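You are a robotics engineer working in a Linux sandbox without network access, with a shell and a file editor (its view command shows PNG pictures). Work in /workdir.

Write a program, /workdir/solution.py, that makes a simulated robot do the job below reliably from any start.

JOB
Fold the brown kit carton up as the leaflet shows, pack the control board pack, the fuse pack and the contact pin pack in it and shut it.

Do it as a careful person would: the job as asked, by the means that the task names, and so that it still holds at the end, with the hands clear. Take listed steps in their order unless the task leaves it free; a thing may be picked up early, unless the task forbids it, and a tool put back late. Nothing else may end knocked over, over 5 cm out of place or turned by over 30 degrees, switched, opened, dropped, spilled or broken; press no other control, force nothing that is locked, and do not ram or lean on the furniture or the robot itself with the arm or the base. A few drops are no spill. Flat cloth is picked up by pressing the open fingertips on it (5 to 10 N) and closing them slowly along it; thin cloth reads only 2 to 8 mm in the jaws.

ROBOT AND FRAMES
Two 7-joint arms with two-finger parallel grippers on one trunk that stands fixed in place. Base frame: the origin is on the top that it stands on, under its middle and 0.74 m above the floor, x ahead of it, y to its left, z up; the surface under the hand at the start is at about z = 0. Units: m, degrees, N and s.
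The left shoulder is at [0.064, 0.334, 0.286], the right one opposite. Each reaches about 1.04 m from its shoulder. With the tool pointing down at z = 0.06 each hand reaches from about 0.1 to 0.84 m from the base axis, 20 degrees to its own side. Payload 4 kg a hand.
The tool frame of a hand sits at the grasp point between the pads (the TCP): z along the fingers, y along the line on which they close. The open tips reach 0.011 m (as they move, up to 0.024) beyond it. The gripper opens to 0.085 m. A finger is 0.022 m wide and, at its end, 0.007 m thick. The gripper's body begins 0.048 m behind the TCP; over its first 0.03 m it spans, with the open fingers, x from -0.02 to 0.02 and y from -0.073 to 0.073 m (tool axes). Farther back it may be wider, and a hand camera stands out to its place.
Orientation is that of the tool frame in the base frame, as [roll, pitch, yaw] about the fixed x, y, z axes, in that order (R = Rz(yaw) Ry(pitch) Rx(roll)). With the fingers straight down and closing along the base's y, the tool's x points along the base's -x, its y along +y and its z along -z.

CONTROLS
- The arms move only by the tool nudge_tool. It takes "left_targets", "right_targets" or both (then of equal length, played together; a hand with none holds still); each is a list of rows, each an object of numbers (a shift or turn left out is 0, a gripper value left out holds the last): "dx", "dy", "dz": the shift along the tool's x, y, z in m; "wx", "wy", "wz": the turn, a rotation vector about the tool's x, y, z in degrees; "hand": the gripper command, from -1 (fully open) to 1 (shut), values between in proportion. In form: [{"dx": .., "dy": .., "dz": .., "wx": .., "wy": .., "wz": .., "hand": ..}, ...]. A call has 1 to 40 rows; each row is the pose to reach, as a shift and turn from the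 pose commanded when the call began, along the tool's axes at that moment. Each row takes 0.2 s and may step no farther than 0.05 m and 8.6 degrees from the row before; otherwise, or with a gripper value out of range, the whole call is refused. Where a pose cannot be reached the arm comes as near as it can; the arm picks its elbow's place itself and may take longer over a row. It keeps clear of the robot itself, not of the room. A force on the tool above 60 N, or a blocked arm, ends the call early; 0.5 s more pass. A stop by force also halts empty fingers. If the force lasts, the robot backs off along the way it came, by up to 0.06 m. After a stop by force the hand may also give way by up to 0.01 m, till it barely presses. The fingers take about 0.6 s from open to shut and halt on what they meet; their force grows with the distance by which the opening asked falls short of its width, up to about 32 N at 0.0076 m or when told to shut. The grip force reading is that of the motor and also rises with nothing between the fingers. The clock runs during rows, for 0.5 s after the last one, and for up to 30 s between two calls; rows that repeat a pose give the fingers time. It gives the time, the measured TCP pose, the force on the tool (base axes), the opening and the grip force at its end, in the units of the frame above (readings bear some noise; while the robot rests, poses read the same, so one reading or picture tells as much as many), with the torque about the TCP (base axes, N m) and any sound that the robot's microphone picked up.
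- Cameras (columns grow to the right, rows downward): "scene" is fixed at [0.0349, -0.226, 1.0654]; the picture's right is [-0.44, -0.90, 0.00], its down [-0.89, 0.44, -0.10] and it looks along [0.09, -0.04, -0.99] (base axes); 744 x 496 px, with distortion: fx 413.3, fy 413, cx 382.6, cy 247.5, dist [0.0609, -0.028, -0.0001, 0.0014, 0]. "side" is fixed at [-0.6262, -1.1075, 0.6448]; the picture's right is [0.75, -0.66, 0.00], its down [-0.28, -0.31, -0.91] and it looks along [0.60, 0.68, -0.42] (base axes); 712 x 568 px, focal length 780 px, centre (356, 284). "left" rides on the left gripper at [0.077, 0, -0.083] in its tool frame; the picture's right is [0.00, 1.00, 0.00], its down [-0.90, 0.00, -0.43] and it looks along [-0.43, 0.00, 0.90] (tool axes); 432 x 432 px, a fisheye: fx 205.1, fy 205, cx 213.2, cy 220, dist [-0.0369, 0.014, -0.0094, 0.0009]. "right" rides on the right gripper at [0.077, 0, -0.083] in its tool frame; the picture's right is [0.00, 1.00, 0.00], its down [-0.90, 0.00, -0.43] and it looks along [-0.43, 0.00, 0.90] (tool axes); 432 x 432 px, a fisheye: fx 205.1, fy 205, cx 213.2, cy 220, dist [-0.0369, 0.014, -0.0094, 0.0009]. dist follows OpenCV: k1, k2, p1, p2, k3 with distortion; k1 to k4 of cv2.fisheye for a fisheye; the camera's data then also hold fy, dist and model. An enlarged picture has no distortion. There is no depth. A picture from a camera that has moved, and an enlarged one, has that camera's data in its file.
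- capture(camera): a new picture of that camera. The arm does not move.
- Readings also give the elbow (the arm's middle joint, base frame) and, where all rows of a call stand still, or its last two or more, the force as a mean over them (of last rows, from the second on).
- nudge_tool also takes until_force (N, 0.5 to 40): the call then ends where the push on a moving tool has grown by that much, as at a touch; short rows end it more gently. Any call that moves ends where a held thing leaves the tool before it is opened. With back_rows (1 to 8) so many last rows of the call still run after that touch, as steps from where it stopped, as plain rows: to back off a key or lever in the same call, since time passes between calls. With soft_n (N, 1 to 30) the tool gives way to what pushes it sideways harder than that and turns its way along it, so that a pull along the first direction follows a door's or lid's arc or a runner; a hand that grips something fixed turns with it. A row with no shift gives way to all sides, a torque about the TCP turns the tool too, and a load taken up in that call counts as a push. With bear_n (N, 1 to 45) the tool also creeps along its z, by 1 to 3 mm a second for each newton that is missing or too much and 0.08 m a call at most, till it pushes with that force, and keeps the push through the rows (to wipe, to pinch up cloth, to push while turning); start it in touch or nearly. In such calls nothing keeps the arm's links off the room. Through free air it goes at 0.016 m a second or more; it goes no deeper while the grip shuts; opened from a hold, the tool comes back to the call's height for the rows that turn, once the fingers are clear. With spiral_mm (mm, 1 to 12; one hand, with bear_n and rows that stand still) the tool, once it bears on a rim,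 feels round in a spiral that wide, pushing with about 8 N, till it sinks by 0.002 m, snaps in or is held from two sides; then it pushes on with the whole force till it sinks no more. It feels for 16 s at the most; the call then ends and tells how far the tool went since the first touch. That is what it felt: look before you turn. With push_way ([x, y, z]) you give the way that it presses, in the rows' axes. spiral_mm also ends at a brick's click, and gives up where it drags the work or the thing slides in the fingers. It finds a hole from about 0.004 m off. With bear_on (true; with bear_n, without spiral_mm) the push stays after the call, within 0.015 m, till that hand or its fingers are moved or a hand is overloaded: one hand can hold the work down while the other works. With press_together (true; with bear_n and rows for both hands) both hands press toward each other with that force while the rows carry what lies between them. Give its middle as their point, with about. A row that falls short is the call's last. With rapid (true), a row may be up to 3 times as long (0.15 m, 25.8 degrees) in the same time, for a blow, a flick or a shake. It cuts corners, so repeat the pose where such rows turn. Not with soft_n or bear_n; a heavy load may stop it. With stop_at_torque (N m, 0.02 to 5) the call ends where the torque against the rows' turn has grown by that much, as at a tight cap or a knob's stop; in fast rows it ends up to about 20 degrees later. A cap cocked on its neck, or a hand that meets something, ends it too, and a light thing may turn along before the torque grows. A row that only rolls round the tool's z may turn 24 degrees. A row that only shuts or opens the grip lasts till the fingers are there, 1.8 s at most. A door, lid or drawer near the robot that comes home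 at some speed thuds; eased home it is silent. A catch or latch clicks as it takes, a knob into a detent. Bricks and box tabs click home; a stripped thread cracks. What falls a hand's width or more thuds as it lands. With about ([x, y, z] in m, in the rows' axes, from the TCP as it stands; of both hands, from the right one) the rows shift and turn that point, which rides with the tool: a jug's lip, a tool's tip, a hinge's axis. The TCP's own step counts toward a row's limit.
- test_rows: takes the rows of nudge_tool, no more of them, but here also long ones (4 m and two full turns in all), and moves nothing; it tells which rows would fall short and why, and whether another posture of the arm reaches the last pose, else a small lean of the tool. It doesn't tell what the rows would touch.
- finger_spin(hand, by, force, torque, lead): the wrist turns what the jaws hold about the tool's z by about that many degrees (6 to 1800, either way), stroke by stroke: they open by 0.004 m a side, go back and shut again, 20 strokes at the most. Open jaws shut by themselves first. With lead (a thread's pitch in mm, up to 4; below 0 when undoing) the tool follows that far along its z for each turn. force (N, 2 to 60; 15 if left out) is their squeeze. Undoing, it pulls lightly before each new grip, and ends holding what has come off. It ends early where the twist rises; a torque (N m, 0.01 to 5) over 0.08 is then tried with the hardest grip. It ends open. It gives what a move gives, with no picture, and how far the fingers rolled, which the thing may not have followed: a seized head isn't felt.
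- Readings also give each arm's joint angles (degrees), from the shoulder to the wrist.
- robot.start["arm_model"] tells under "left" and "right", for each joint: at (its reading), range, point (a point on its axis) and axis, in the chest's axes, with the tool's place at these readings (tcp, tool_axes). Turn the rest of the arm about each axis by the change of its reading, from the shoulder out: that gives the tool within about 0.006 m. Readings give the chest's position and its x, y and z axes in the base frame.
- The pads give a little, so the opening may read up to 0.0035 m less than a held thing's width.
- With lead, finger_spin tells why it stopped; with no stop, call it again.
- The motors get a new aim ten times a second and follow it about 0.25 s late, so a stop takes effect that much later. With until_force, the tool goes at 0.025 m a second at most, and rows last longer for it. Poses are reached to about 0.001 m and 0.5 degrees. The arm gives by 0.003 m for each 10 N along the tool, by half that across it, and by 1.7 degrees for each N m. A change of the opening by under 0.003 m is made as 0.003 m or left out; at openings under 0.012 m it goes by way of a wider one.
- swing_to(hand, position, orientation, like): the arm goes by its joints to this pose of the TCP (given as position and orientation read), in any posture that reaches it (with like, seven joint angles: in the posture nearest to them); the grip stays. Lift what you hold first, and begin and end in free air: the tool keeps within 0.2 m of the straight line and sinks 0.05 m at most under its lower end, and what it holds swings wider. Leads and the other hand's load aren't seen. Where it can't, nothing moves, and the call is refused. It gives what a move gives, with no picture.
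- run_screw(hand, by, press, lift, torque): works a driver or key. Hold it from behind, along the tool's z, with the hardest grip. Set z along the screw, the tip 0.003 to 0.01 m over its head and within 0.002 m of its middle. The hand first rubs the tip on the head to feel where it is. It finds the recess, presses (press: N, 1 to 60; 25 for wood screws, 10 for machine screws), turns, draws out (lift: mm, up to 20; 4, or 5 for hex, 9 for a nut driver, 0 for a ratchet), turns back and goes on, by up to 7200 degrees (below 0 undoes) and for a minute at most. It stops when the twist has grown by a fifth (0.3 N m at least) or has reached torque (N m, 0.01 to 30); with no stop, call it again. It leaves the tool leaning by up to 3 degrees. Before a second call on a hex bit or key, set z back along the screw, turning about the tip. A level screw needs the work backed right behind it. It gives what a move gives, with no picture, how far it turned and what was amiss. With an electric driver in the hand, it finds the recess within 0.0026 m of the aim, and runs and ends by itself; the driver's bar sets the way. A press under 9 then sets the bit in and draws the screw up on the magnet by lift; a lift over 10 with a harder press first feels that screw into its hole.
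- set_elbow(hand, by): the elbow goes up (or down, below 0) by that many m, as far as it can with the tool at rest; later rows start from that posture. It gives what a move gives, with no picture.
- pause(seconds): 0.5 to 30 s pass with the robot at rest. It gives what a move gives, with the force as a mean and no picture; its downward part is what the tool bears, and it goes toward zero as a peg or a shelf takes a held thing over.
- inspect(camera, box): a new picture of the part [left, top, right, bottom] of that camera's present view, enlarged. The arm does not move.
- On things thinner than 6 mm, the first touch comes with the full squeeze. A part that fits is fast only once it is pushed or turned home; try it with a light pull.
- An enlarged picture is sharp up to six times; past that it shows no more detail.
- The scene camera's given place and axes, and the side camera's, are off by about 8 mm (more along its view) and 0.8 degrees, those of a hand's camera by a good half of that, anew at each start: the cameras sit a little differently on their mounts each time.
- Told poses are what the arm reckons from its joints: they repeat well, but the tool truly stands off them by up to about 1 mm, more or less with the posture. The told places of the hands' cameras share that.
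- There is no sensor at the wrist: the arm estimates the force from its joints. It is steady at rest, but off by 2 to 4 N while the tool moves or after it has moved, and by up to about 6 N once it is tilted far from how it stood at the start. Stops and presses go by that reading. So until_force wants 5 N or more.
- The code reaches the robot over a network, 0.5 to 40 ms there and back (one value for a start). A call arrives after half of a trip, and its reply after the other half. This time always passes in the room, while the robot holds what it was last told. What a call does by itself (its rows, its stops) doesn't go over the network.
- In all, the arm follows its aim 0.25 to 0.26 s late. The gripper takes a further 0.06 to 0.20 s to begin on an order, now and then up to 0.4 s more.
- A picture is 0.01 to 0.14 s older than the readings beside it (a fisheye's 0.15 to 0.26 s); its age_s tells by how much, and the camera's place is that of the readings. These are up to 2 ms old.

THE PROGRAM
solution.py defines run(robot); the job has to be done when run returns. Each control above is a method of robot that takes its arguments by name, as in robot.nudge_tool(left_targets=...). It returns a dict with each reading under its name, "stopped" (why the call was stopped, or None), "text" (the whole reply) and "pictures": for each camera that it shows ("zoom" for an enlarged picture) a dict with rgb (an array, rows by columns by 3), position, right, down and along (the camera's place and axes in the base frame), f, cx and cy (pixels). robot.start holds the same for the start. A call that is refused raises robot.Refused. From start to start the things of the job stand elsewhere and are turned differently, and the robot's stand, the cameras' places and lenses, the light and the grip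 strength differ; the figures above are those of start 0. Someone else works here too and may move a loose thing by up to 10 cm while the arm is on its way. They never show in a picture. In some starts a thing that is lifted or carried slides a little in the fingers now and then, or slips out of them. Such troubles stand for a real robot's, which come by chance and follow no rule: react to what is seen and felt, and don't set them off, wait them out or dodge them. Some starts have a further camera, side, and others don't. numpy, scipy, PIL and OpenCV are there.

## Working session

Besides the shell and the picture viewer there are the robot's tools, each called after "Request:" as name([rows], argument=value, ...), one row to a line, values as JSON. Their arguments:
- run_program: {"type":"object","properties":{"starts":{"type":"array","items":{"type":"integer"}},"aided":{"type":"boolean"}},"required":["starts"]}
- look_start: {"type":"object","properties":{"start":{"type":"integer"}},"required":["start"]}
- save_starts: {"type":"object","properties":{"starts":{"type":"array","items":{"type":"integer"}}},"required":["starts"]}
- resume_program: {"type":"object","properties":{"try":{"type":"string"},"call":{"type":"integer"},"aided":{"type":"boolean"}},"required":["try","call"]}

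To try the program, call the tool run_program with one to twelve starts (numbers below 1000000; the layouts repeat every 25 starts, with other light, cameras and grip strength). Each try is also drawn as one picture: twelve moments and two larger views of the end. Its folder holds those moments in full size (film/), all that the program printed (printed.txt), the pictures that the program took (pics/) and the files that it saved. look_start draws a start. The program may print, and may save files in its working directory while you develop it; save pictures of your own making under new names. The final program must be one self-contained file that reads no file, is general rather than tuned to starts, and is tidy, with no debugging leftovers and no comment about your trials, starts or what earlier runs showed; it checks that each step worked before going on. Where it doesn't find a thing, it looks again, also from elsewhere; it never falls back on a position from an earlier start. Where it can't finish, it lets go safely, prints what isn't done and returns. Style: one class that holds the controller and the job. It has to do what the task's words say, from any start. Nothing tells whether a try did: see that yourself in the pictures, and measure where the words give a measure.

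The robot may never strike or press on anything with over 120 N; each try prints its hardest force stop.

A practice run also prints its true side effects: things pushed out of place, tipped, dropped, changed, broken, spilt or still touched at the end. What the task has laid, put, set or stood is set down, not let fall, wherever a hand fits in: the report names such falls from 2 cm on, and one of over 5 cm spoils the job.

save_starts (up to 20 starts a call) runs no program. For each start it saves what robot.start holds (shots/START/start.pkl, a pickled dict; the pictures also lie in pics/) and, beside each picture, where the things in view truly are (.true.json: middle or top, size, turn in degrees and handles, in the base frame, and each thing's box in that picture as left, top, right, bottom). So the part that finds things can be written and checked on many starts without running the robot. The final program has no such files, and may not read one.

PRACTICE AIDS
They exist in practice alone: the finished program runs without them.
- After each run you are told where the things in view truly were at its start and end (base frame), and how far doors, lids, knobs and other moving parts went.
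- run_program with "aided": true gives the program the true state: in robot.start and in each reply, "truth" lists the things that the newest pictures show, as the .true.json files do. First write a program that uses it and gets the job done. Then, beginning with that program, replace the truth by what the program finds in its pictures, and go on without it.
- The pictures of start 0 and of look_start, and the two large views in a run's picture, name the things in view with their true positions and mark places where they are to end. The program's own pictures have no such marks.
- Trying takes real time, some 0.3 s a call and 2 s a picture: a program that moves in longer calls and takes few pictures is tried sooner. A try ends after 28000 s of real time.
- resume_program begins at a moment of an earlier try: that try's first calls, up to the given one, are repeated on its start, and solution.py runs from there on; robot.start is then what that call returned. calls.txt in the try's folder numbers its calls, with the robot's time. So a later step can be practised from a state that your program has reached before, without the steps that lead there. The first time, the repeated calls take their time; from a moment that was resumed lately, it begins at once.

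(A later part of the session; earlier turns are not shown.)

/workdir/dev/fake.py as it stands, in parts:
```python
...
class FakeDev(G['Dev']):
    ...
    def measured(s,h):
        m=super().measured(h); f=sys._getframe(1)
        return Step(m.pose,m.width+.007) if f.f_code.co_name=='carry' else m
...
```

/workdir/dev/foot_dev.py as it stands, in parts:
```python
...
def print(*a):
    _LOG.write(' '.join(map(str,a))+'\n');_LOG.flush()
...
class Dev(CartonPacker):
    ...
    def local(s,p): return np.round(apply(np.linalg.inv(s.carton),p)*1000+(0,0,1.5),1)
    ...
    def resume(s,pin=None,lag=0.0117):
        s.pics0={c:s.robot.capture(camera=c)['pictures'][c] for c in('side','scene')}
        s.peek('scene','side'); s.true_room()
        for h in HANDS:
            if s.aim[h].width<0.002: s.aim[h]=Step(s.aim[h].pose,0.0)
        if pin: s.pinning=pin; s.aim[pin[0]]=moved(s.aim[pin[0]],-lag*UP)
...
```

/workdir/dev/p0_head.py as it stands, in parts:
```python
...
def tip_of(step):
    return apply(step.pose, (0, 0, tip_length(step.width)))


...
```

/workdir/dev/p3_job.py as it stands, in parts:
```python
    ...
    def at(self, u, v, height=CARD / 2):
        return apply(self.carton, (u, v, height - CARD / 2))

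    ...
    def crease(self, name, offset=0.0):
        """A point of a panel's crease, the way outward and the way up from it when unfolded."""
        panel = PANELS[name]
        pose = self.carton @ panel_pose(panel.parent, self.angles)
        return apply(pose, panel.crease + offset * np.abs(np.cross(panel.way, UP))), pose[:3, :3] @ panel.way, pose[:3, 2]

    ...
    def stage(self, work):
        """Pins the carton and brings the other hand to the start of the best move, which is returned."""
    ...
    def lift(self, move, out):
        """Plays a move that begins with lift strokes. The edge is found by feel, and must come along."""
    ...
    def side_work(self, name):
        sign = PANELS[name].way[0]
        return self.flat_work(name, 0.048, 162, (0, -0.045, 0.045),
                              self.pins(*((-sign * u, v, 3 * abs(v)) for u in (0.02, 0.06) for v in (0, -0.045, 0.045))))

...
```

```bash
cd /workdir; sed -n 128,275p dev/p3_job.py
```

```text
        along = np.cross(out, UP)
        for sign, lean in product((1, -1), (4, 14, 24)):
            yield tool_axes(sign * along, -lean * out), lean / 40
            yield tool_axes(sign * out, -lean * out), lean / 40 + 3
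            for slant in (-10, 10):
                yield tool_axes(sign * out, slant * along - lean * out), lean / 40 + 4

    def lift_strokes(self, crease, out, length, axes, gap=0.009):
        """The fingertips bear on a panel's cut edge and lift it a little by friction; then they bear on it anew."""
        def nose(radius, degrees):
            return self.nose_at(crease + turn(np.cross(out, UP), degrees) @ (radius * out - 0.002 * UP), out, axes)

        down, touch = nose(length + gap, 0), nose(length - 0.008, 0)
        short = [nose(length - 0.009, a) for a in np.linspace(5, 31, 6)]
        return [([moved(down, 0.09 * UP), moved(down, 0.012 * UP)], 0.025), ([down, touch], 0.005), (short, 0.006, 3),
                ([moved(short[-1], 0.024 * out), moved(down, 0.008 * UP), down, nose(length - 0.005, 0)], 0.008)]

    def lift(self, move, out):
        """Plays a move that begins with lift strokes. The edge is found by feel, and must come along."""
        hand, (approach, touch, short, again, *rest) = move.hand, move.tag
        self.perform(hand, [approach])
        shift = np.zeros(3)
        for wanted in (0.0055, 0.0065, 0.005, 0.0075):
            self.perform(hand, [touch], shift)
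            for _ in range(5):
                missing = wanted - self.lag(hand) @ out
                if abs(missing) < 0.001:
                    break
                shift = shift - 1.2 * missing * out
                self.perform(hand, [(touch.steps[-1:], 0.005)], shift)
            self.perform(hand, [short], shift)
            if self.lag(hand) @ out > 0.0025:
                return self.perform(hand, [again, *rest], shift)
            self.perform(hand, [(again.steps[:2], 0.02)], shift)
        self.rise(hand)
        raise Stuck("the edge of a panel does not come up")

    def flat_work(self, name, length, angle, offsets, pins):
        """Shut fingers carry a panel past upright and hold it there, so that it springs back to where it is wanted."""
        moves = []
        for offset, hand in product(offsets, HANDS):
            crease, out, up = self.crease(name, offset)
            points = [crease + turn(np.cross(out, up), a) @ ((length - 0.009) * out - CARD / 2 * up)
                      for a in np.linspace(6, angle, int(angle / 6))]
            for axes, cost in self.lift_grips(out):
                arc = [self.nose_at(point, out, axes) for point in points]
                back = arc[:int(len(arc) * 0.45):-2]
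                moves.append(move_of(hand, self.lift_strokes(crease, out, length, axes)
                                     + [(arc, 0.008, 6), (back + [moved(back[-1], 0.06 * UP)], 0.02)], 5 * abs(offset) + cost))
        return Work(moves, pins)

    def side_work(self, name):
        sign = PANELS[name].way[0]
        return self.flat_work(name, 0.048, 162, (0, -0.045, 0.045),
                              self.pins(*((-sign * u, v, 3 * abs(v)) for u in (0.02, 0.06) for v in (0, -0.045, 0.045))))

    def wing_work(self, name):
        sign = PANELS[name].way[0]
        return self.flat_work(name, 0.040, 155, (0,), self.pins((-sign * 0.045, 0.21, 0), (-sign * 0.055, 0.175, 0.3), (-sign * 0.055, 0.24, 0.3)))

    def flap_work(self, name):
        return self.flat_work(name, 0.0394, 102, (0,), self.pins((0, 0.05, 0), (0, 0.15, 0), (0, 0, 0.3)))

    # ------------------------------------------------------------------ the ears

    def ear_work(self, name):
        """Shut fingers sweep an ear round its upright crease, well past square."""
        moves = []
        crease, out, up = self.crease(name)
        inward, side = unit(up * (1, 1, 0)), self.crease(PANELS[name].parent)[0]
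        hinge = side + out * (out @ (crease - side)) - 0.0012 * inward
        leans = [np.zeros(3), 12 * inward, 12 * out, -12 * out, 22 * inward, 14 * (inward - out), 14 * (inward + out)]
        for hand, closing, lean in product(HANDS, self.closings(), leans):
            axes = tool_axes(closing, lean)

            def against(degrees, height):
                fold = turn(np.cross(out, inward), degrees)
                push = fold @ inward
                return tip_at(hinge + height * UP + 0.042 * fold @ out - CARD / 2 * push - tip_corner(axes, push) * (1, 1, 0), axes)

            arc = [against(*pair) for pair in np.linspace((-56, 0.02), (145, 0.012), 21)]
            back = [against(*pair) for pair in np.linspace((130, 0.011), (70, 0.006), 5)]
            moves.append(move_of(hand, [([moved(arc[0], 0.08 * UP), arc[0]], 0.025), (arc, 0.015, 5),
                                        (back + [moved(back[-1], 0.08 * UP)], 0.02)], (np.linalg.norm(lean) / 16) ** 2))
        return Work(moves, self.pins(*((u, v, 0) for u in (-0.03, 0.03) for v in (-0.045, 0.045)), (0, 0.1, 0.2), (0, -0.1, 0.2)))

    # ------------------------------------------------------------------ the front wall

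    def front_pins(self):
        return self.pins((0, 0.09, 0), (0, 0.05, 0.3), (0, 0.15, 0.5))

    def inner_wall(self, wall, roll):
        """With the front wall and the roll at these angles: the inner wall's outer face at its crease,
        the way along it and the way out of it."""
        rim = np.interp(roll, (0, 20, 110, 180), (0, 10, 20, 65))
        pose = self.carton @ panel_pose("inner", {"front": wall, "rim": rim, "inner": roll - rim})
        return apply(pose, PANELS["inner"].crease - CARD / 2 * UP), -pose[:3, 1], -pose[:3, 2]

    def bend_work(self, _):
        """Shut fingers bend the inner wall's own crease. They bear toward it all the way, which spares the rim's."""
        moves, out = [], -self.lengthwise
        for hand, (axes, cost) in product(HANDS, self.lift_grips(out)):
            arc = []
            for roll in np.linspace(14, 120, 21):
                crease, along, normal = self.inner_wall(0, roll)
                below = np.interp(roll, (45, 100, 135), (0.008, 0.014, 0.018))
                arc.append(self.nose_at(crease + 0.04 * along + below * (axes[:, 2] if normal @ axes[:, 2] > 0 else -along), out, axes))
            back = arc[-2:8:-2]
            moves.append(move_of(hand, self.lift_strokes(self.at(0, -0.128), out, 0.0482, axes)
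                                 + [(arc, 0.008, 2), (back + [moved(back[-1], 0.01 * out + 0.05 * UP)], 0.015)], cost))
        return Work(moves, self.front_pins(), FRONT)

    def front_work(self, _):
        """Shut fingers lift the front wall by the corner that the bent inner wall makes, and stand it up against the ears."""
        moves = []
        crease, out, up = self.crease("front")
        points = [crease + turn(np.cross(out, up), a) @ (np.interp(a, (30, 80), (0.047, 0.038)) * out - CARD / 2 * up)
                  for a in np.linspace(6, 90, 15)]
        for hand, (axes, cost) in product(HANDS, self.lift_grips(out)):
            arc = [self.nose_at(point, out, axes) for point in points]
            back = arc[:5:-2]
            moves.append(move_of(hand, self.lift_strokes(crease, out, 0.056, axes, 0.045) + [
                (arc, 0.008, 5), (back + [moved(back[-1], 0.02 * out), moved(back[-1], 0.02 * out + 0.07 * UP)], 0.02)], cost))
        return Work(moves, self.front_pins(), FRONT)

    def roll_work(self, _):
        """The back of the shut fingers rolls the inner wall over the ears; then their knuckle bears on the rim
        while their tips push the wall home, so that its tabs drop into the slots."""
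        moves, out = [], -self.lengthwise
        path = [(40, 45), (51, 60), (58, 68), (65, 76), (72, 84), (77, 92), (81, 100), (84, 108), (86, 116), (88, 124),
                (89, 132), (90, 140), (90, 148), (90, 156), (90, 164), (90, 172)]
        for hand, sign, slant in product(HANDS, (1, -1), (0, -10, 10)):
            def leaning(degrees):
                return turn(np.cross(out, UP), degrees) @ tool_axes(sign * out, slant * self.across)

            def tips(*places):
                return [tip_at(self.at(0, v, height), leaning(lean)) for lean, v, height in places]

            arc, axes = [], leaning(4)
            for wall, roll in path:
                crease, along, normal = self.inner_wall(wall, roll)
                back = 0.004 * (normal + axes[:, 2]) + 0.0075 * np.clip(normal @ axes[:, 1] / 0.4, -1, 1) * axes[:, 1]
                arc.append(tip_at(crease + np.interp(roll, (100, 172), (0.03, 0.036)) * along + back, axes))
            moves.append(move_of(hand, [
                ([moved(arc[0], 0.04 * UP), arc[0]], 0.025), (arc[:7], 0.008), (arc[7:], 0.005),
                (tips((4, -0.060, 0.015), (4, -0.065, 0.014), (4, -0.065, 0.001), (8, -0.068, 0.001), (8, -0.068, -0.004)), 0.003),
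                (tips((8, -0.068, 0), (14, -0.074, 0)), 0.002), (tips((14, -0.074, -0.01)), 0.003),
                (tips((8, -0.062, 0.008), (8, -0.05, 0.022), (4, -0.05, 0.062), (0, -0.072, 0.062)), 0.02),
```

```bash
cd /workdir; cat dev/p1_motion.py dev/foot_dev.py
```

```text
class CartonPacker:
    def __init__(self, robot):
        self.robot = robot
        self.state = robot.start
        self.sounds = []
        self.aim = {hand: self.measured(hand) for hand in HANDS}
        self.arms = {hand: self.read_arm(hand) for hand in HANDS}
        self.mounts = self.mount_balls()
        self.random = np.random.default_rng(0)
        self.pinning = None          # (hand, spot on the blank) while a hand pins the carton down
        self.carrying = None         # the hand that holds a pack
        self.carton = np.eye(4)      # from the blank's (u, v, up) to the base frame
        self.planned = self.carton   # where the carton was when the present moves were planned
        self.angles = {}             # crease angles in degrees; 0 where left out
        self.room = []               # points on the things that stand around
        self.packs = {}              # the pose of each pack that has been found
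        self.update_obstacles()

    # ------------------------------------------------------------------ readings and plain moves

    def note(self, reply):
        self.state = reply
        self.sounds += [line for line in reply["text"].splitlines() if "click" in line]
        return reply

    def measured(self, hand):
        axes = Rotation.from_euler("xyz", self.state[hand + "_orientation"], degrees=True).as_matrix()
        return Step(frame(axes, self.state[hand + "_position"]), min(WIDE, self.state[hand + "_grip_width"]))

    def joints(self, hand):
        return np.radians(self.state[hand + "_joint angles"])

    def lag(self, hand):
        """How far the tool stands off its aim, which tells what pushes on it."""
        return self.measured(hand).pose[:3, 3] - self.aim[hand].pose[:3, 3]

    def play(self, paths, pace=0.02, **options):
        """Moves the hands through their steps, `pace` m a row at most. Tells whether all were reached."""
        rows = {}
        for hand, steps in paths.items():
            rows[hand] = [row for a, b in zip([self.aim[hand], *steps], steps) for row in steps_between(a, b, pace)]
        first, count = 0, max(map(len, rows.values()))
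        while first < count:
            batch = {hand: [steps[min(k, len(steps) - 1)] for k in range(first, min(count, first + 40))]
                     for hand, steps in rows.items()}
            targets = {hand + "_targets": [self.row(hand, step) for step in steps] for hand, steps in batch.items()}
            reply = self.note(self.robot.nudge_tool(**targets, **options))
            short = bool(reply["stopped"]) or "out of reach" in reply["text"]
            for hand, steps in batch.items():
                self.aim[hand] = Step(self.measured(hand).pose, steps[-1].width) if short else steps[-1]
            card_slid = re.search(r"stopped in row (\d+).*held thing left", reply["text"])
            if card_slid and not self.carrying:
                done = first + int(card_slid[1])
                for hand, steps in rows.items():
                    self.aim[hand] = Step(self.aim[hand].pose, steps[min(done, len(steps)) - 1].width)
                return done >= count or self.play({hand: steps[min(done, len(steps) - 1):] for hand, steps in rows.items()}, pace, **options)
            if short:
                return False
            first += 40
        return True

    def row(self, hand, step):
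        change = np.linalg.inv(self.aim[hand].pose) @ step.pose
        spin = Rotation.from_matrix(change[:3, :3]).as_rotvec(degrees=True)
        values = (*change[:3, 3], *spin, np.clip(1 - 2 * step.width / WIDE, -1, 1))
        return dict(zip(("dx", "dy", "dz", "wx", "wy", "wz", "hand"), map(float, values)))

    def grip(self, hand, width):
        step = Step(self.aim[hand].pose, width)
        self.note(self.robot.nudge_tool(**{hand + "_targets": [self.row(hand, step)]}))
        self.aim[hand] = step

    def swing(self, hand, joints):
        pose = self.forward(hand, joints)[0]
        try:
            reply = self.note(self.robot.swing_to(
                hand=hand, position=pose[:3, 3].tolist(), like=np.degrees(joints).tolist(),
                orientation=Rotation.from_matrix(pose[:3, :3]).as_euler("xyz", degrees=True).tolist()))
        except self.robot.Refused:
            return False
        self.aim[hand] = Step(self.measured(hand).pose if reply["stopped"] else pose, self.aim[hand].width)
        return not reply["stopped"]

    # ------------------------------------------------------------------ kinematics

    def read_arm(self, hand):
        model, chest = self.robot.start["arm_model"][hand], np.array(self.robot.start["chest position"])
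        axes = unit(model["axis"])
        cross = np.array([np.cross(axis, -np.eye(3)) for axis in axes])
        low, high = np.radians(model["range"]).T
        return dict(at=np.radians(model["at"]), low=low, high=high, axes=axes, cross=cross, cross2=cross @ cross,
                    points=np.array(model["point"]) + chest,
                    tool=frame(np.array(model["tool_axes"]).T, np.array(model["tcp"]) + chest))

    def forward(self, hand, joints):
        """The tool's pose, and a point and the axis of each joint, for any array of postures."""
        arm = self.arms[hand]
        change = (joints - arm["at"])[..., None, None]
        turns = np.eye(3) + np.sin(change) * arm["cross"] + (1 - np.cos(change)) * arm["cross2"]
        shape = joints.shape[:-1]
        axes, shift = np.broadcast_to(np.eye(3), shape + (3, 3)), np.zeros(shape + (3,))
        points, ways = [], []
        for k in range(7):
            points.append(axes @ arm["points"][k] + shift)
            ways.append(axes @ arm["axes"][k])
            axes = axes @ turns[..., k, :, :]
            shift = points[-1] - axes @ arm["points"][k]
        pose = np.zeros(shape + (4, 4))
        pose[..., :3, :] = axes @ arm["tool"][:3]
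        pose[..., :3, 3] += shift
        pose[..., 3, 3] = 1
        return pose, np.stack(points, -2), np.stack(ways, -2)

    def inverse(self, hand, joints, goals, rounds):
        """Damped least squares from these postures to these poses: the postures, and what each still misses."""
        arm = self.arms[hand]
        for k in range(rounds + 1):
            pose, points, ways = self.forward(hand, joints)
            spin = np.cross(pose[:, :3, :3], goals[:, :3, :3], axis=1).sum(2) / 2
            miss = np.concatenate([goals[:, :3, 3] - pose[:, :3, 3], 0.3 * spin], axis=1)
            if k == rounds:
                return joints, np.linalg.norm(miss, axis=1)
            effect = np.concatenate([np.cross(ways, pose[:, None, :3, 3] - points), 0.3 * ways], axis=2)
            change = (effect @ np.linalg.solve(effect.transpose(0, 2, 1) @ effect + 1e-4 * np.eye(6), miss[..., None]))[..., 0]
            change *= np.minimum(1, 0.5 / (np.abs(change).max(axis=1, keepdims=True) + 1e-9))
            joints = np.clip(joints + change, arm["low"], arm["high"])

    def first_guesses(self, hand, poses):
        """For each pose a few elbow-up postures that nearly reach it, worked out for an arm without offsets."""
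        def about(axis, angles):
            return Rotation.from_rotvec(angles.reshape(-1, 1) * np.eye(3)[axis]).as_matrix().reshape(*angles.shape, 3, 3)

        upright, points, ways = self.forward(hand, np.zeros(7))
        upper, fore, tool = np.diff([*points[[1, 3, 5], 2], upright[2, 3]])
        signs = np.sign(ways.sum(1))
        target = (poses[:, :3, 3] - tool * poses[:, :3, 2] - (*points[0, :2], points[1, 2]))[:, None]
        elbow = np.arccos(np.clip(((target ** 2).sum(-1) - upper ** 2 - fore ** 2) / (2 * upper * fore), -1, 1))
        elbow, swivel = np.broadcast_arrays(elbow, np.radians([-44, -20, 0, 20, 44]))
        x, y, z = fore * np.sin(elbow) * np.cos(swivel), fore * np.sin(elbow) * np.sin(swivel), upper + fore * np.cos(elbow)
        slope = np.arccos(np.clip(target[..., 2] / np.hypot(x, z), -1, 1))
        base = np.arctan2(target[..., 1], target[..., 0]) - np.arctan2(y, np.hypot(x, z) * np.sin(slope))
        shoulder = slope - np.arctan2(x, z)
        forearm = about(2, base) @ about(1, shoulder) @ about(2, swivel) @ about(1, elbow)
        rest = np.swapaxes(forearm, -1, -2) @ (poses[:, :3, :3] @ upright[:3, :3].T)[:, None]
        twist = np.arctan(rest[..., 1, 2] / (rest[..., 0, 2] + 1e-9))
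        rest = about(2, -twist) @ rest
        joints = np.stack([base, shoulder, swivel, elbow, twist, np.arctan2(rest[..., 0, 2], rest[..., 2, 2]),
                           np.arctan2(rest[..., 1, 0], rest[..., 1, 1])], -1)
        return signs * ((joints + np.pi) % (2 * np.pi) - np.pi)

    # ------------------------------------------------------------------ clearance

    def mount_balls(self):
        """The robot's fixed parts as balls (x, y, z, radius): the camera mast and the feet of the arms."""
        mast = [(0, 0, 0.02, 0.05), (0, 0, 0.045, 0.048), (-0.17, 0, 0.8, 0.11)]
        mast += [(x, 0, 0.095, 0.027) for x in (-0.07, -0.04, 0, 0.025, 0.047)]
        mast += [(-0.26 * (z - 0.1), 0, z, 0.024) for z in np.arange(0.12, 0.75, 0.035)]
        feet = [(*self.arms[hand]["points"][0, :2], z, 0.066) for hand in HANDS for z in np.arange(0.02, 0.31, 0.04)]
        return np.array(mast + feet)

    def carton_points(self, angles=None, pose=None, without=()):
        angles, pose = self.angles if angles is None else angles, self.carton if pose is None else pose
        return np.concatenate([apply(pose @ panel_pose(name, angles), fill(panel.outline, 0.014))
                               for name, panel in PANELS.items() if name not in without] + [np.zeros((0, 3))])

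    def pack_points(self, name, pose=None):
        length, width, height = PACKS[name].size
        top = np.array([(1, 1, 2), (-1, 1, 2), (-1, -1, 2), (1, -1, 2)]) * (length, width, height) / 2
        return apply(self.packs[name] if pose is None else pose, fill(top, 0.012))

    def update_obstacles(self, without=(), peaks=()):
        far_away = np.array([[9.0, 9.0, 9.0]])
        self.fixed = cKDTree(np.concatenate([far_away, *self.room, *(self.pack_points(name) for name in self.packs if name not in without)]))
        card = np.concatenate([self.carton_points({**self.angles, **angles}, without=without) for angles in ({}, *peaks)])
        self.card = cKDTree(np.concatenate([far_away, card[card[:, 2] > 0.006]]))

    def balls(self, hand, joints, width):
        """Middles of the balls that enclose the arm, for any array of postures."""
        pose, points, _ = self.forward(hand, joints)
        width = np.broadcast_to(width, joints.shape[:-1])[..., None]
        local = np.broadcast_to(HAND_BALLS[:, :3], joints.shape[:-1] + (len(HAND_BALLS), 3)).copy()
        local[..., 1] += width * HAND_BALLS[:, 4]
        local[..., FINGER_BALLS, 2] += tip_length(width) - 0.024
        if self.carrying != hand:
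            local[..., LOAD_BALLS, :] = (0, 0, -0.12)
        on_hand = local @ np.swapaxes(pose[..., :3, :3], -1, -2) + pose[..., None, :3, 3]
        on_arm = np.stack([(1 - k) * points[..., a, :] + k * points[..., b, :] for a, b, k in ARM_BALLS], -2)
        return np.concatenate([on_hand, on_arm], -2)

    def balls_now(self, hand):
        return self.balls(hand, self.joints(hand), self.aim[hand].width)

    def clearance(self, balls, slack=None):
        """Least gap to the room, the carton and the robot's fixed parts.

        With a slack the fingers may touch the table; with one above zero also the carton,
        which the rest of the hand may then come so much nearer to.
        """
        flat = balls.reshape(-1, 3)
        shape = balls.shape[:-1]
        card = self.card.query(flat, distance_upper_bound=0.085)[0].reshape(shape) - RADII
        table = balls[..., 2] - RADII
        if slack is not None:
            table[..., FINGER_BALLS] = 1
        if slack:
            card[..., FINGER_BALLS] = 1
        card = np.minimum(card, table) + (slack or 0)
        fixed = self.fixed.query(flat, distance_upper_bound=0.085)[0].reshape(shape) - RADII
        near = flat[:, 0] < 0.21
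        square = (flat[near] ** 2).sum(1)[:, None] + (self.mounts[:, :3] ** 2).sum(1) - 2 * flat[near] @ self.mounts[:, :3].T
        mounts = np.full(len(flat), 0.09)
        mounts[near] = (np.sqrt(np.abs(square)) - self.mounts[:, 3]).min(1)
        mounts = mounts.reshape(shape) - RADII
        mounts[..., len(HAND_BALLS)] = 1
        return np.minimum(np.minimum(card, fixed), mounts).min(-1)

    @staticmethod
    def gap(balls, others):
        """Least gap between an arm in any array of postures and all the `others`, which are the other arm's balls."""
        others = np.reshape(others, (-1, len(RADII), 3))
        low, high = balls.reshape(-1, 3).min(0) - 0.15, balls.reshape(-1, 3).max(0) + 0.15
        keep = np.ones(others.shape[:2], bool)
        keep[1:] = (np.diff(np.floor(others / 0.012), axis=0) != 0).any(-1)
        keep &= ((others > low) & (others < high)).all(-1)
        radii, others = np.broadcast_to(RADII, keep.shape)[keep].astype(np.float32), others[keep].astype(np.float32)
        flat = balls.reshape(-1, 3).astype(np.float32)
        square = flat @ (-2 * others.T)
        square += (others ** 2).sum(-1)
        square += (flat ** 2).sum(-1)[:, None] + np.float32(1e-6)
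        nearest = (np.sqrt(square, out=square) - radii).min(-1, initial=0.15)
        return (nearest.reshape(balls.shape[:-1]) - RADII).min(-1)

    # ------------------------------------------------------------------ planning

    def plans(self, moves, slack=0.012, samples=12):
        """Those of the moves that an arm can follow, with a posture for each, the best first."""
        found = []
        for hand in HANDS:
            own = [move for move in moves if move.hand == hand]
            if not own:
                continue
            arm, count = self.arms[hand], min(samples, max(len(move.steps) for move in own))
            picks = [[move.steps[int(round(k))] for k in np.linspace(0, len(move.steps) - 1, count)] for move in own]
            poses = np.array([[step.pose for step in steps] for steps in picks])
            widths = np.array([[step.width for step in steps] for steps in picks])
            guesses = self.first_guesses(hand, poses[:, 0])
            which = np.repeat(np.arange(len(own)), guesses.shape[1])
            track = guesses.reshape(-1, 1, 7)
            good = ((track > arm["low"]) & (track < arm["high"])).all((1, 2))
            track, which = track[good], which[good]
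            for k in range(count):
                if not len(which):
                    break
                joints, miss = self.inverse(hand, track[:, -1], poses[which, k], 4 if k else 3)
                room = np.minimum(joints - arm["low"], arm["high"] - joints).min(1)
                good = (miss < 0.002) & (room > np.radians(3))
                track, which = np.concatenate([track, joints[:, None]], axis=1)[good], which[good]
            if not len(which):
                continue
            track = track[:, 1:]
            balls = self.balls(hand, track, widths[which])
            free = self.clearance(balls, slack).min(1)
            room = np.degrees(np.minimum(track - arm["low"], arm["high"] - track).min((1, 2)))
            cost = (np.array([own[k].cost for k in which]) + 2 * np.clip(1 - room / 15, 0, 1) ** 2
                    + 3 * np.clip(1 - free / 0.03, 0, 1) ** 2 + 0.15 * np.abs(np.diff(track, axis=1)).max(2).sum(1)
                    + 0.1 * np.abs(track[:, 0] - self.joints(hand)).max(1)
                    + 0.3 * np.abs(track[:, :, 2]).max(1) ** 2 + 0.2 * np.abs(track[:, :, 4]).max(1) ** 2)
            kept = {}
            for k in np.argsort(cost):
                alike = kept.setdefault(which[k], [])
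                if free[k] > 0.003 and len(alike) < 3 and all(np.abs(track[k, 0] - other).max() > 0.3 for other in alike):
                    alike.append(track[k, 0])
                    found.append(Plan(own[which[k]], track[k], balls[k], cost[k]))
        return sorted(found, key=lambda plan: plan.cost)

    def best_beside(self, plans, hand, others, limit=np.inf):
        """The best of this hand's plans while the other arm takes these postures: (cost, plan)."""
        plans, best = [plan for plan in plans if plan.move.hand == hand], (limit, None)
        for first in range(0, len(plans), 60):
            batch = plans[first:first + 60]
            if batch[0].cost >= best[0]:
                break
            balls = np.array([plan.balls for plan in batch])
            gap = self.gap(balls, others).min(1)
            costs = np.where(gap > 0.012, 3 * np.clip(1 - gap / 0.05, 0, 1) ** 2, np.inf) + [plan.cost for plan in batch]
            if costs.min() < best[0]:
                best = (costs.min(), batch[int(costs.argmin())])
        return best

    def best_pair(self, firsts, seconds):
        """The best two plans that the two arms can carry out side by side: (cost, first, second)."""
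        best = (np.inf, None, None)
        for hand in HANDS:
            for first in [plan for plan in firsts if plan.move.hand == hand][:16]:
                cost, second = self.best_beside(seconds, OTHER[hand], first.balls, best[0] - first.cost)
                if second:
                    best = (cost + first.cost, first, second)
        return best

    def route(self, hand, goal, width):
        """Postures to swing through to the goal, clear of everything; None if there are none."""
        arm, start, others = self.arms[hand], self.joints(hand), self.balls_now(OTHER[hand])

        def free(joints):
            balls = self.balls(hand, joints, width)
            return np.minimum(self.clearance(balls), self.gap(balls, others) - 0.01)

        along = np.linspace(0, 1, 17)[:, None]
        at_start, at_goal = free(np.array([start, goal])) - 0.004

        def clear(a, b):
            joints = a[..., None, :] + along * (b - a)[..., None, :]
            need = np.minimum(0.025, np.minimum(at_start + 0.04 * np.abs(joints - start).max(-1),
                                                at_goal + 0.04 * np.abs(joints - goal).max(-1)))
            return (free(joints) > need).all(-1)

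        if clear(start, goal):
            return [goal]
        for spread in (0.15, 0.3, 0.5, 0.7):
            share = self.random.uniform(0, 1, (150, 1))
            vias = start + share * (goal - start) + spread * (self.random.normal(size=(150, 7)) - (0, 0.8, 0, 0.3, 0, 0, 0))
            vias = np.clip(vias, arm["low"] + 0.1, arm["high"] - 0.1)
            vias = vias[free(vias) > 0.03]
            if not len(vias):
                continue
            early, late = vias[clear(start, vias)], vias[clear(vias, goal)]
            pairs = sorted(product(early, late), key=lambda pair: np.linalg.norm(
                np.diff([start, *pair, goal], axis=0), axis=1).sum() + 0.3 * (pair[0] != pair[1]).any())
            for a, b in pairs[:40]:
                if (a == b).all():
                    return [a, goal]
                if clear(a, b):
                    return [a, b, goal]
        return None

    def travel(self, hand, goal, width=None):
        """Brings the arm to a posture through free air. Tells whether it got there."""
        width = self.aim[hand].width if width is None else width
        for _ in range(2):
            if np.abs(goal - self.joints(hand)).max() < 0.02:
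                break
            route = self.route(hand, goal, max(width, self.aim[hand].width) if width else 0.0)
            if route is None:
                return False
            if not width and self.aim[hand].width:
                self.grip(hand, 0.0)
            if all(self.swing_in_parts(hand, joints) for joints in route):
                break
        else:
            return False
        if abs(width - self.aim[hand].width) > 1e-4:
            self.grip(hand, width)
        return True

    def swing_in_parts(self, hand, goal, depth=2):
        if self.swing(hand, goal):
            return True
        return (depth > 0 and not self.state["stopped"]
                and self.swing_in_parts(hand, (self.joints(hand) + goal) / 2, depth - 1)
                and self.swing_in_parts(hand, goal, depth - 1))

    def park(self, hand, *others):
        """Takes the arm up and out to its own side, clear of the other arm's coming postures."""
        postures = np.radians([(bearing, shoulder, 0, elbow, 0, 180 - shoulder - elbow, 0)
                               for bearing in (-10, -35, -60, -90, 15) for shoulder, elbow in ((10, 85), (0, 80))])
        postures[:, 6] = self.joints(hand)[6]
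        balls = self.balls(hand, postures, self.aim[hand].width)
        room = np.minimum(self.clearance(balls), self.gap(balls, [self.balls_now(OTHER[hand]), *(one for more in others for one in more)]) - 0.05)
        order = np.argsort(np.abs(postures - self.joints(hand)).max(1) + 50 * np.clip(0.03 - room, 0, None))
        return any(self.travel(hand, postures[k]) for k in order[:4])

    def take_up(self, *plans):
        """Brings each plan's arm to its first posture, moving an arm that is in the way aside."""
        def arrive(plan):
            return self.travel(plan.move.hand, plan.joints[0], plan.move.steps[0].width)

        if all(arrive(plan) for plan in plans) or all(arrive(plan) for plan in plans[::-1]):
            return
        for plan in plans:
            other = OTHER[plan.move.hand]
            if (not self.pinning or self.pinning[0] != other) and self.park(other, plan.balls[:1]):
                if arrive(plan) and all(arrive(rest) for rest in plans):
                    return
        raise Stuck("an arm finds no free way to its work")


import time as _t
from PIL import Image
np.set_printoptions(precision=4,suppress=True,linewidth=200)
_LOG=open('log.txt','w')
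def print(*a):
    _LOG.write(' '.join(map(str,a))+'\n');_LOG.flush()
class Spy:
    def __init__(s,r): s.r=r;s.start=r.start;s.Refused=r.Refused;s.truth={};s.n=0;s.take(r.start);s.verbose=False
    def take(s,r):
        s.fresh={t['name'].replace('brown kit carton ',''):t for t in r.get('truth') or []}; s.truth.update(s.fresh)
    def __getattr__(s,k):
        def f(**a):
            try: r=getattr(s.r,k)(**a)
            except s.Refused as e:
                print('  REFUSED',k,a.get('hand'),str(e)[:160]); raise
            s.n+=1; s.take(r)
            ex=[l for l in r['text'].split('\n') if not l.startswith(('time','left_','right_','chest','left joints','right joints')) and 'of its own' not in l]
            ex=[e for e in ex if e and e!='taken' and 'stops so far' not in e]
            if ex: print('  #%d'%s.n,k,[e[:200] for e in ex])
            return r
        return f
class Dev(CartonPacker):
    loud=False
    def __init__(s,robot):
        super().__init__(Spy(robot))
    def local(s,p): return np.round(apply(np.linalg.inv(s.carton),p)*1000+(0,0,1.5),1)
    def play(s,paths,pace=0.02,**o):
        ok=super().play(paths,pace,**o)
        if s.loud or not ok:
            for h in paths: print('  #%d t%.0f'%(s.robot.n,s.state['time']),h[0],'tip',s.local(tip_of(s.measured(h))),'lag',np.round(s.carton[:3,:3].T@s.lag(h)*1000,1),'F',np.round(s.carton[:3,:3].T@s.state[h+'_force'],0),'w',s.state[h+'_grip_width'],'' if ok else ('SHORT',s.state[h+'_joint angles']))
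        return ok
    def names(s):
        far='right' if s.side>0 else 'left'; near='left' if s.side>0 else 'right'
        m={'front':'front wall','rim':'wall top','inner':'inner wall','back':'back wall','lid':'lid','flap':'lid flap'}
        for e,t in(('far',far),('near',near)):
            m.update({e+' side':t+' side',e+' front ear':t+' front ear',e+' back ear':t+' back ear',e+' wing':t+' lid wing'})
        return m
    def peek(s,*cams,say=True):
        seen={}
        if type(s.robot.r).__name__=='Fake' and s.robot.n>1: return {}
        for c in cams or ('scene',):
            s.robot.capture(camera=c); seen.update(s.robot.fresh)
        s.true_pose(seen)
        got={k:seen[n]['now'] for k,n in s.names().items() if n in seen}
        s.angles.update(got); s.update_obstacles()
        if say: print('#%d t%.0f'%(s.robot.n,s.state['time']),'TRUE',s.carton[:2,3],round(s.yaw,1),{k:v for k,v in got.items() if abs(v)>0.6})
        return got
    def true_pose(s,seen):
        T=seen.get('brown kit carton') or s.robot.truth['brown kit carton']; a=np.radians(T['yaw']); s.side=1 if np.cos(a)>0 else -1
        c=np.array(T['centre'][:2]); 
        src=[(0,0)];dst=[c]
        for n,p in(('front wall',(0,-.0767)),('back wall',(0,.0767)),('right side',(.0916,0)),('left side',(-.0916,0))):
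            if n in seen: src.append(p);dst.append(seen[n]['pivot'][:2])
        def res(x):
            R=np.array([[np.cos(x[2]),-np.sin(x[2])],[np.sin(x[2]),np.cos(x[2])]])
            return np.r_[(np.array(src)@R.T+x[:2]-dst).ravel(),0.1*(x[2]-a)]
        x=least_squares(res,[*c,a]).x; a=x[2]; s.yaw=np.degrees(a)
        s.carton=frame(np.column_stack([s.side*np.array([np.cos(a),np.sin(a),0]),(-np.sin(a),np.cos(a),0),UP]),(*x[:2],CARD/2))
        s.update_obstacles()
    def zoom(s,cam,p,half=0.16):
        c=s.robot.start['pictures'].get(cam) if hasattr(s,'pics0')==False else s.pics0[cam]
        if c is None or cam in HANDS: c=s.robot.capture(camera=cam)['pictures'][cam]
        q=(np.array(p)-c['position'])@np.array([c['right'],c['down'],c['along']]).T
        u,v,w=c['cx']+c['f']*q[0]/q[2],c['cy']+c['f']*q[1]/q[2],c['f']*half/q[2]; H,W=c['rgb'].shape[:2]
        s.robot.inspect(camera=cam,box=[int(max(0,u-w)),int(max(0,v-.75*w)),int(min(W-1,u+w)),int(min(H-1,v+.75*w))])
    def track_pack(s,n,h):
        s.robot.capture(camera=h); t=s.robot.truth[n]; old=s.packs[n]; T=frame(turn(UP,t['yaw']),(*t['centre'][:2],0))
        s.packs[n]=T if T[:3,0]@old[:3,0]>0 else T@frame(turn(UP,180),0)
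    def track(s): s.peek('scene',say=False)
    def stage(s,work):
        t=_t.time(); t0=s.state['time']; m=super().stage(work)
        z=lambda st:np.round(s.carton[:3,:3].T@st.pose[:3,2],2).tolist()+np.round(s.carton[:3,:3].T@st.pose[:3,1],0).tolist()
        print('#%d stage'%s.robot.n,m.hand,z(m.steps[0]),'pin',s.pinning,z(s.aim[s.pinning[0]]),'%.0fs/%.0fs'%(_t.time()-t,s.state['time']-t0))
        return m
    def station(s,x,y,yaw=0):
        return frame(turn(UP,yaw)@np.diag([1,s.side,1.]),(x,y*s.side,CARD/2))
    def resume(s,pin=None,lag=0.0117):
        s.pics0={c:s.robot.capture(camera=c)['pictures'][c] for c in('side','scene')}
        s.peek('scene','side'); s.true_room()
        for h in HANDS:
            if s.aim[h].width<0.002: s.aim[h]=Step(s.aim[h].pose,0.0)
        if pin: s.pinning=pin; s.aim[pin[0]]=moved(s.aim[pin[0]],-lag*UP)
    watch=None; show=()
    def do(s,hand,stroke,*a):
            super().do(hand,stroke,*a)
            if s.watch is not None: s.zoom('side',*s.watch); print('     ',{k:s.robot.fresh[n]['now'] for k,n in s.names().items() if n in s.robot.fresh and (k in s.show if s.show else abs(s.robot.fresh[n]['now'])>0.6)})
    def true_room(s):
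        s.room=[];s.packs={}
        for n,t in s.robot.truth.items():
            if 'size' not in t or 'carton' in n or n=='inside': continue
            a=np.radians(t['yaw']);T=frame(turn(UP,t['yaw']),(*t['centre'][:2],0));x,y,z=t['size'];x/=2;y/=2
            if n in PACKS: s.packs[n]=T
            elif n=='leaflet': s.room.append(apply(T,fill(np.array([(-x,-y,0),(x,-y,0),(x,-y+.135,z),(-x,-y+.135,z)]),0.015)))
            else: s.room.append(apply(T,fill(np.array([(-x,-y,z),(x,-y,z),(x,y,z),(-x,y,z)]),0.015)))
        s.update_obstacles()
def run(robot):
    d=Dev(robot)
    try: trial(d)
    except Stuck as e: print('STUCK',e)
    except Exception:
        import traceback; print(traceback.format_exc())
```

```bash
cd /workdir; cat dev/mk.sh dev/log.sh dev/zs.py; dev/mk.sh; ps aux | grep maps | head -3
```

```text
#!/bin/bash
cd /workdir; cat dev/p0_head.py dev/p1_motion.py $(ls dev/p2_vision.py 2>/dev/null) dev/p3_job.py dev/foot_dev.py dev/${1:-t.py} > solution.py; python3 -m py_compile solution.py
#!/bin/bash
cd /workdir; D=$(ls -d runs/* | sort -V | tail -1); echo $D $(date +%T); cat $D/log.txt | uniq -c | sed "s/^ *1 //" | sed "s/'//g; s/front ear/fe/g; s/back ear/be/g; s/far /f/g; s/near /n/g; s/: / /g"
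import sys,glob,os
from PIL import Image,ImageDraw
D=sys.argv[1] if len(sys.argv)>1 and sys.argv[1]!='-' else sorted(glob.glob('/workdir/runs/*'))[-1]
pat=sys.argv[2] if len(sys.argv)>2 else 'zoom'
F=sorted(glob.glob(D+'/pics/*'+pat+'.png'),key=lambda f:int(os.path.basename(f).split('_')[0]))
if len(sys.argv)>3: F=eval('F['+sys.argv[3]+']')
n=len(F);cols=min(n,3 if n>4 else 2);W=1500//cols if n>1 else 900
ims=[Image.open(f) for f in F];ims=[i.resize((W,int(i.height*W/i.width)),Image.LANCZOS) for i in ims];H=max(i.height for i in ims)
S=Image.new('RGB',(W*cols,H*((n+cols-1)//cols)))
for k,(i,f) in enumerate(zip(ims,F)): ImageDraw.Draw(i).text((4,4),os.path.basename(f),fill=(255,0,0),font_size=16); S.paste(i,(k%cols*W,k//cols*H))
S.save('/workdir/dev/s1.png'); print(n)
agent     7197  0.0  0.0   4320  2620 ?        S    13:50   0:00 grep maps
```

Request:
run_program(starts=[5,30], aided=true)

```text
start 5: the program ran to its end; ended at 116 s after 66 calls; force stops 0; side effects: kit is still touched; picture: runs/060_start5/film.png
truly, at the start (base frame, m): brown kit carton middle [0.224, -0.134, 0.002], turned -3.0 degrees; control board pack middle [0.197, 0.263, 0.01], turned 39.0 degrees; brown kit carton inside top [0.224, -0.132, 0.003], turned -3.0 degrees; fuse pack middle [0.318, 0.268, 0.009], turned -61.0 degrees; contact pin pack middle [0.278, -0.442, 0.009], turned 5.0 degrees; brown kit carton right lid wing middle [0.34, 0.059, 0.002], turned to 0.0 degrees (shut 90.0, open 0.0); brown kit carton right back ear middle [0.344, -0.04, 0.002], turned to 0.0 degrees (shut 90.0, open 0.0); brown kit carton right front ear middle [0.333, -0.243, 0.002], turned to -0.0 degrees (shut 90.0, open 0.0); brown kit carton right side middle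 [0.339, -0.14, 0.002], turned to 0.0 degrees (shut 90.0, open 0.0); brown kit carton lid middle [0.234, 0.062, 0.002], turned to 0.0 degrees (shut 90.0, open 0.0); brown kit carton back wall middle [0.229, -0.034, 0.002], turned to -0.0 degrees (shut 90.0, open 0.0); brown kit carton lid flap middle [0.239, 0.153, 0.002], turned to 0.0 degrees (shut 90.0, open 0.0); brown kit carton inner wall middle [0.215, -0.289, 0.002], turned to 0.0 degrees (shut 90.0, open 0.0); brown kit carton wall top middle [0.217, -0.262, 0.002], turned to -0.0 degrees (shut 90.0, open 0.0); brown kit carton front wall middle [0.218, -0.235, 0.002], turned to -0.0 degrees (shut 90.0, open 0.0); brown kit carton left lid wing middle [0.129, 0.071, 0.002], turned to 0.0 degrees (shut 90.0, open 0.0)
truly, at the end (base frame, m): brown kit carton middle [0.246, -0.033, 0.002], turned -2.0 degrees; control board pack middle [0.22, 0.559, 0.01], turned 90.0 degrees; brown kit carton inside top [0.246, -0.031, 0.003], turned -2.0 degrees; fuse pack middle [0.3, 0.5, 0.009], turned 0.0 degrees; contact pin pack middle [0.278, -0.442, 0.009], turned 5.0 degrees; brown kit carton left side middle [0.13, -0.029, 0.002], turned to 0.4 degrees (shut 90.0, open 0.0); brown kit carton left back ear middle [0.133, 0.071, 0.002], turned to 0.3 degrees (shut 90.0, open 0.0); brown kit carton back wall middle [0.249, 0.068, 0.002], turned to 0.2 degrees (shut 90.0, open 0.0); brown kit carton right side middle [0.361, -0.036, 0.002], turned to 0.0 degrees (shut 90.0, open 0.0); brown kit carton right front ear middle [0.358, -0.139, 0.002], turned to -0.0 degrees (shut 90.0, open 0.0); brown kit carton left front ear middle [0.127, -0.132, 0.002], turned to -0.0 degrees (shut 90.0, open 0.0); brown kit carton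 front wall middle [0.243, -0.133, 0.002], turned to 0.1 degrees (shut 90.0, open 0.0); brown kit carton left lid wing middle [0.146, 0.17, 0.002], turned to 1.2 degrees (shut 90.0, open 0.0); brown kit carton lid middle [0.252, 0.163, 0.002], turned to -0.1 degrees (shut 90.0, open 0.0); brown kit carton wall top middle [0.242, -0.161, 0.002], turned to 0.0 degrees (shut 90.0, open 0.0); brown kit carton right back ear middle [0.364, 0.064, 0.002], turned to 0.2 degrees (shut 90.0, open 0.0)
truly, parts that move: brown kit carton right lid wing turns from 90 (shut) to 0 (open) degrees: 0 at the start, 0 to 0.6 on the way, 0.6 at the end; brown kit carton right back ear turns from 90 (shut) to 0 (open) degrees: 0 at the start, 0 to 0.3 on the way, 0.2 at the end; brown kit carton right front ear turns from 90 (shut) to 0 (open) degrees: -0 at the start, -0 to -0 on the way, -0 at the end; brown kit carton right side turns from 90 (shut) to 0 (open) degrees: 0 at the start, 0 to 0.8 on the way, 0 at the end; brown kit carton lid turns from 90 (shut) to 0 (open) degrees: 0 at the start, -0.2 to 0 on the way, -0.1 at the end; brown kit carton back wall turns from 90 (shut) to 0 (open) degrees: -0 at the start, -0 to 0.2 on the way, 0.2 at the end; brown kit carton lid flap turns from 90 (shut) to 0 (open) degrees: 0 at the start, 0 to 0 on the way, -0 at the end; brown kit carton inner wall turns from 90 (shut) to 0 (open) degrees: 0 at the start, 0 to 0 on the way, 0 at the end

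start 30: the program ran to its end; ended at 117 s after 66 calls; force stops 0; side effects: kit is still touched; picture: runs/060_start30/film.png
truly, at the start (base frame, m): brown kit carton middle [0.224, -0.134, 0.002], turned -3.0 degrees; control board pack middle [0.197, 0.263, 0.01], turned 39.0 degrees; brown kit carton inside top [0.224, -0.132, 0.003], turned -3.0 degrees; fuse pack middle [0.318, 0.268, 0.009], turned -61.0 degrees; contact pin pack middle [0.278, -0.442, 0.009], turned 5.0 degrees; brown kit carton right lid wing middle [0.34, 0.059, 0.002], turned to 0.0 degrees (shut 90.0, open 0.0); brown kit carton right back ear middle [0.344, -0.04, 0.002], turned to 0.0 degrees (shut 90.0, open 0.0); brown kit carton right front ear middle [0.333, -0.243, 0.002], turned to -0.0 degrees (shut 90.0, open 0.0); brown kit carton lid middle [0.234, 0.062, 0.002], turned to 0.0 degrees (shut 90.0, open 0.0); brown kit carton lid flap middle [0.239, 0.153, 0.002], turned to 0.0 degrees (shut 90.0, open 0.0); brown kit carton right side middle [0.339, -0.14, 0.002], turned to 0.0 degrees (shut 90.0, open 0.0); brown kit carton inner wall middle [0.215, -0.289, 0.002], turned to 0.0 degrees (shut 90.0, open 0.0); brown kit carton wall top middle [0.217, -0.262, 0.002], turned to -0.0 degrees (shut 90.0, open 0.0); brown kit carton back wall middle [0.229, -0.034, 0.002], turned to -0.0 degrees (shut 90.0, open 0.0); brown kit carton front wall middle [0.218, -0.235, 0.002], turned to -0.0 degrees (shut 90.0, open 0.0); brown kit carton left lid wing middle [0.129, 0.071, 0.002], turned to 0.0 degrees (shut 90.0, open 0.0)
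truly, at the end (base frame, m): brown kit carton middle [0.245, -0.032, 0.002], turned -2.0 degrees; control board pack middle [0.22, 0.559, 0.01], turned 90.0 degrees; brown kit carton inside top [0.245, -0.031, 0.003], turned -2.0 degrees; fuse pack middle [0.3, 0.5, 0.009], turned 0.0 degrees; contact pin pack middle [0.278, -0.442, 0.009], turned 5.0 degrees; brown kit carton left side middle [0.13, -0.028, 0.002], turned to 0.3 degrees (shut 90.0, open 0.0); brown kit carton left back ear middle [0.134, 0.072, 0.002], turned to 0.2 degrees (shut 90.0, open 0.0); brown kit carton back wall middle [0.249, 0.068, 0.002], turned to 0.2 degrees (shut 90.0, open 0.0); brown kit carton right side middle [0.361, -0.037, 0.002], turned to 0.2 degrees (shut 90.0, open 0.0); brown kit carton right front ear middle [0.357, -0.139, 0.002], turned to -0.0 degrees (shut 90.0, open 0.0); brown kit carton left front ear middle [0.126, -0.13, 0.002], turned to -0.0 degrees (shut 90.0, open 0.0); brown kit carton front wall middle [0.241, -0.133, 0.002], turned to 0.0 degrees (shut 90.0, open 0.0); brown kit carton left lid wing middle [0.148, 0.171, 0.002], turned to 0.6 degrees (shut 90.0, open 0.0); brown kit carton lid middle [0.253, 0.164, 0.002], turned to -0.1 degrees (shut 90.0, open 0.0); brown kit carton wall top middle [0.24, -0.16, 0.002], turned to 0.0 degrees (shut 90.0, open 0.0); brown kit carton right back ear middle [0.364, 0.064, 0.002], turned to 0.2 degrees (shut 90.0, open 0.0)
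truly, parts that move: brown kit carton right lid wing turns from 90 (shut) to 0 (open) degrees: 0 at the start, 0 to 0.6 on the way, 0.6 at the end; brown kit carton right back ear turns from 90 (shut) to 0 (open) degrees: 0 at the start, 0 to 0.2 on the way, 0.2 at the end; brown kit carton right front ear turns from 90 (shut) to 0 (open) degrees: -0 at the start, -0 to -0 on the way, -0 at the end; brown kit carton lid turns from 90 (shut) to 0 (open) degrees: 0 at the start, -0.1 to 0 on the way, -0.1 at the end; brown kit carton lid flap turns from 90 (shut) to 0 (open) degrees: 0 at the start, 0 to 0 on the way, -0 at the end; brown kit carton right side turns from 90 (shut) to 0 (open) degrees: 0 at the start, 0 to 1.2 on the way, 0.2 at the end; brown kit carton inner wall turns from 90 (shut) to 0 (open) degrees: 0 at the start, 0 to 0 on the way, -0 at the end; brown kit carton wall top turns from 90 (shut) to 0 (open) degrees: -0 at the start, -0 to -0 on the way, 0 at the end
```

```bash
cd /workdir; ls -la --time-style=full-iso runs/060_start5/log.txt runs/060_start30/log.txt runs/060_start5/calls.txt runs/060_start30/calls.txt; cat runs/060_start5/log.txt | cut -c1-220
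```

```text
-rw-r--r-- 1 agent agent 1328 1970-01-01 00:00:00.000000000 +0000 runs/060_start30/calls.txt
-rw-r--r-- 1 agent agent  379 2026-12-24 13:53:35.505808859 +0000 runs/060_start30/log.txt
-rw-r--r-- 1 agent agent 1327 1970-01-01 00:00:00.000000000 +0000 runs/060_start5/calls.txt
-rw-r--r-- 1 agent agent  380 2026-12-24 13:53:33.524786964 +0000 runs/060_start5/log.txt
#1 t0 TRUE [ 0.2236 -0.1342] -3.1 {}
fuse pack aside 22.8
control board pack aside 41.9
drag [ 0.2414 -0.0428] -2.667602214740553 56.2
drag [ 0.2476 -0.033 ] -0.6452594749346688 62.5
== far side
#44 stage left [0.07, 0.0, -1.0, 0.0, -1.0, -0.0] pin ('right', (np.float64(-0.06), 0.045, 0.014)) [0.28, 0.0, -0.96, 1.0, -0.0, 0.0] 15s/15s
STUCK the edge of a panel does not come up
```

```bash
cd /workdir; sed -n 40,70p runs/060_start5/calls.txt; ls runs/060_start5/pics | tail -5; cat > dev/t2.py <<'E'
def trial(d):
    d.resume(('right',(-0.06,0.045,0.014)))
    d.loud=True
    print(d.local(tip_of(d.measured('left'))),d.local(tip_of(d.measured('right'))))
    m=d.stage(d.side_work('far side'))
    d.watch=(d.at(0.14,0,0.0),0.05); d.show=('far side',)
    d.lift(m,d.crease('far side')[1])
E
dev/mk.sh t2.py
```

```text
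40 68.6 s nudge_tool
41 74.5 s swing_to
42 75.6 s nudge_tool
43 77.2 s nudge_tool
44 77.2 s capture
45 78.7 s nudge_tool
46 80.7 s nudge_tool
47 81.6 s nudge_tool
48 83.3 s nudge_tool
49 86.8 s pause
50 87.9 s nudge_tool
51 89.6 s nudge_tool
52 90.4 s nudge_tool
53 92.1 s nudge_tool
54 95.6 s pause
55 96.7 s nudge_tool
56 98.4 s nudge_tool
57 99.2 s nudge_tool
58 100.9 s nudge_tool
59 104.4 s pause
60 105.5 s nudge_tool
61 107.2 s nudge_tool
62 108.0 s nudge_tool
63 109.7 s nudge_tool
64 113.2 s pause
65 114.3 s nudge_tool
66 115.6 s nudge_tool
039_scene.png
046_scene.json
046_scene.png
055_scene.json
055_scene.png
```

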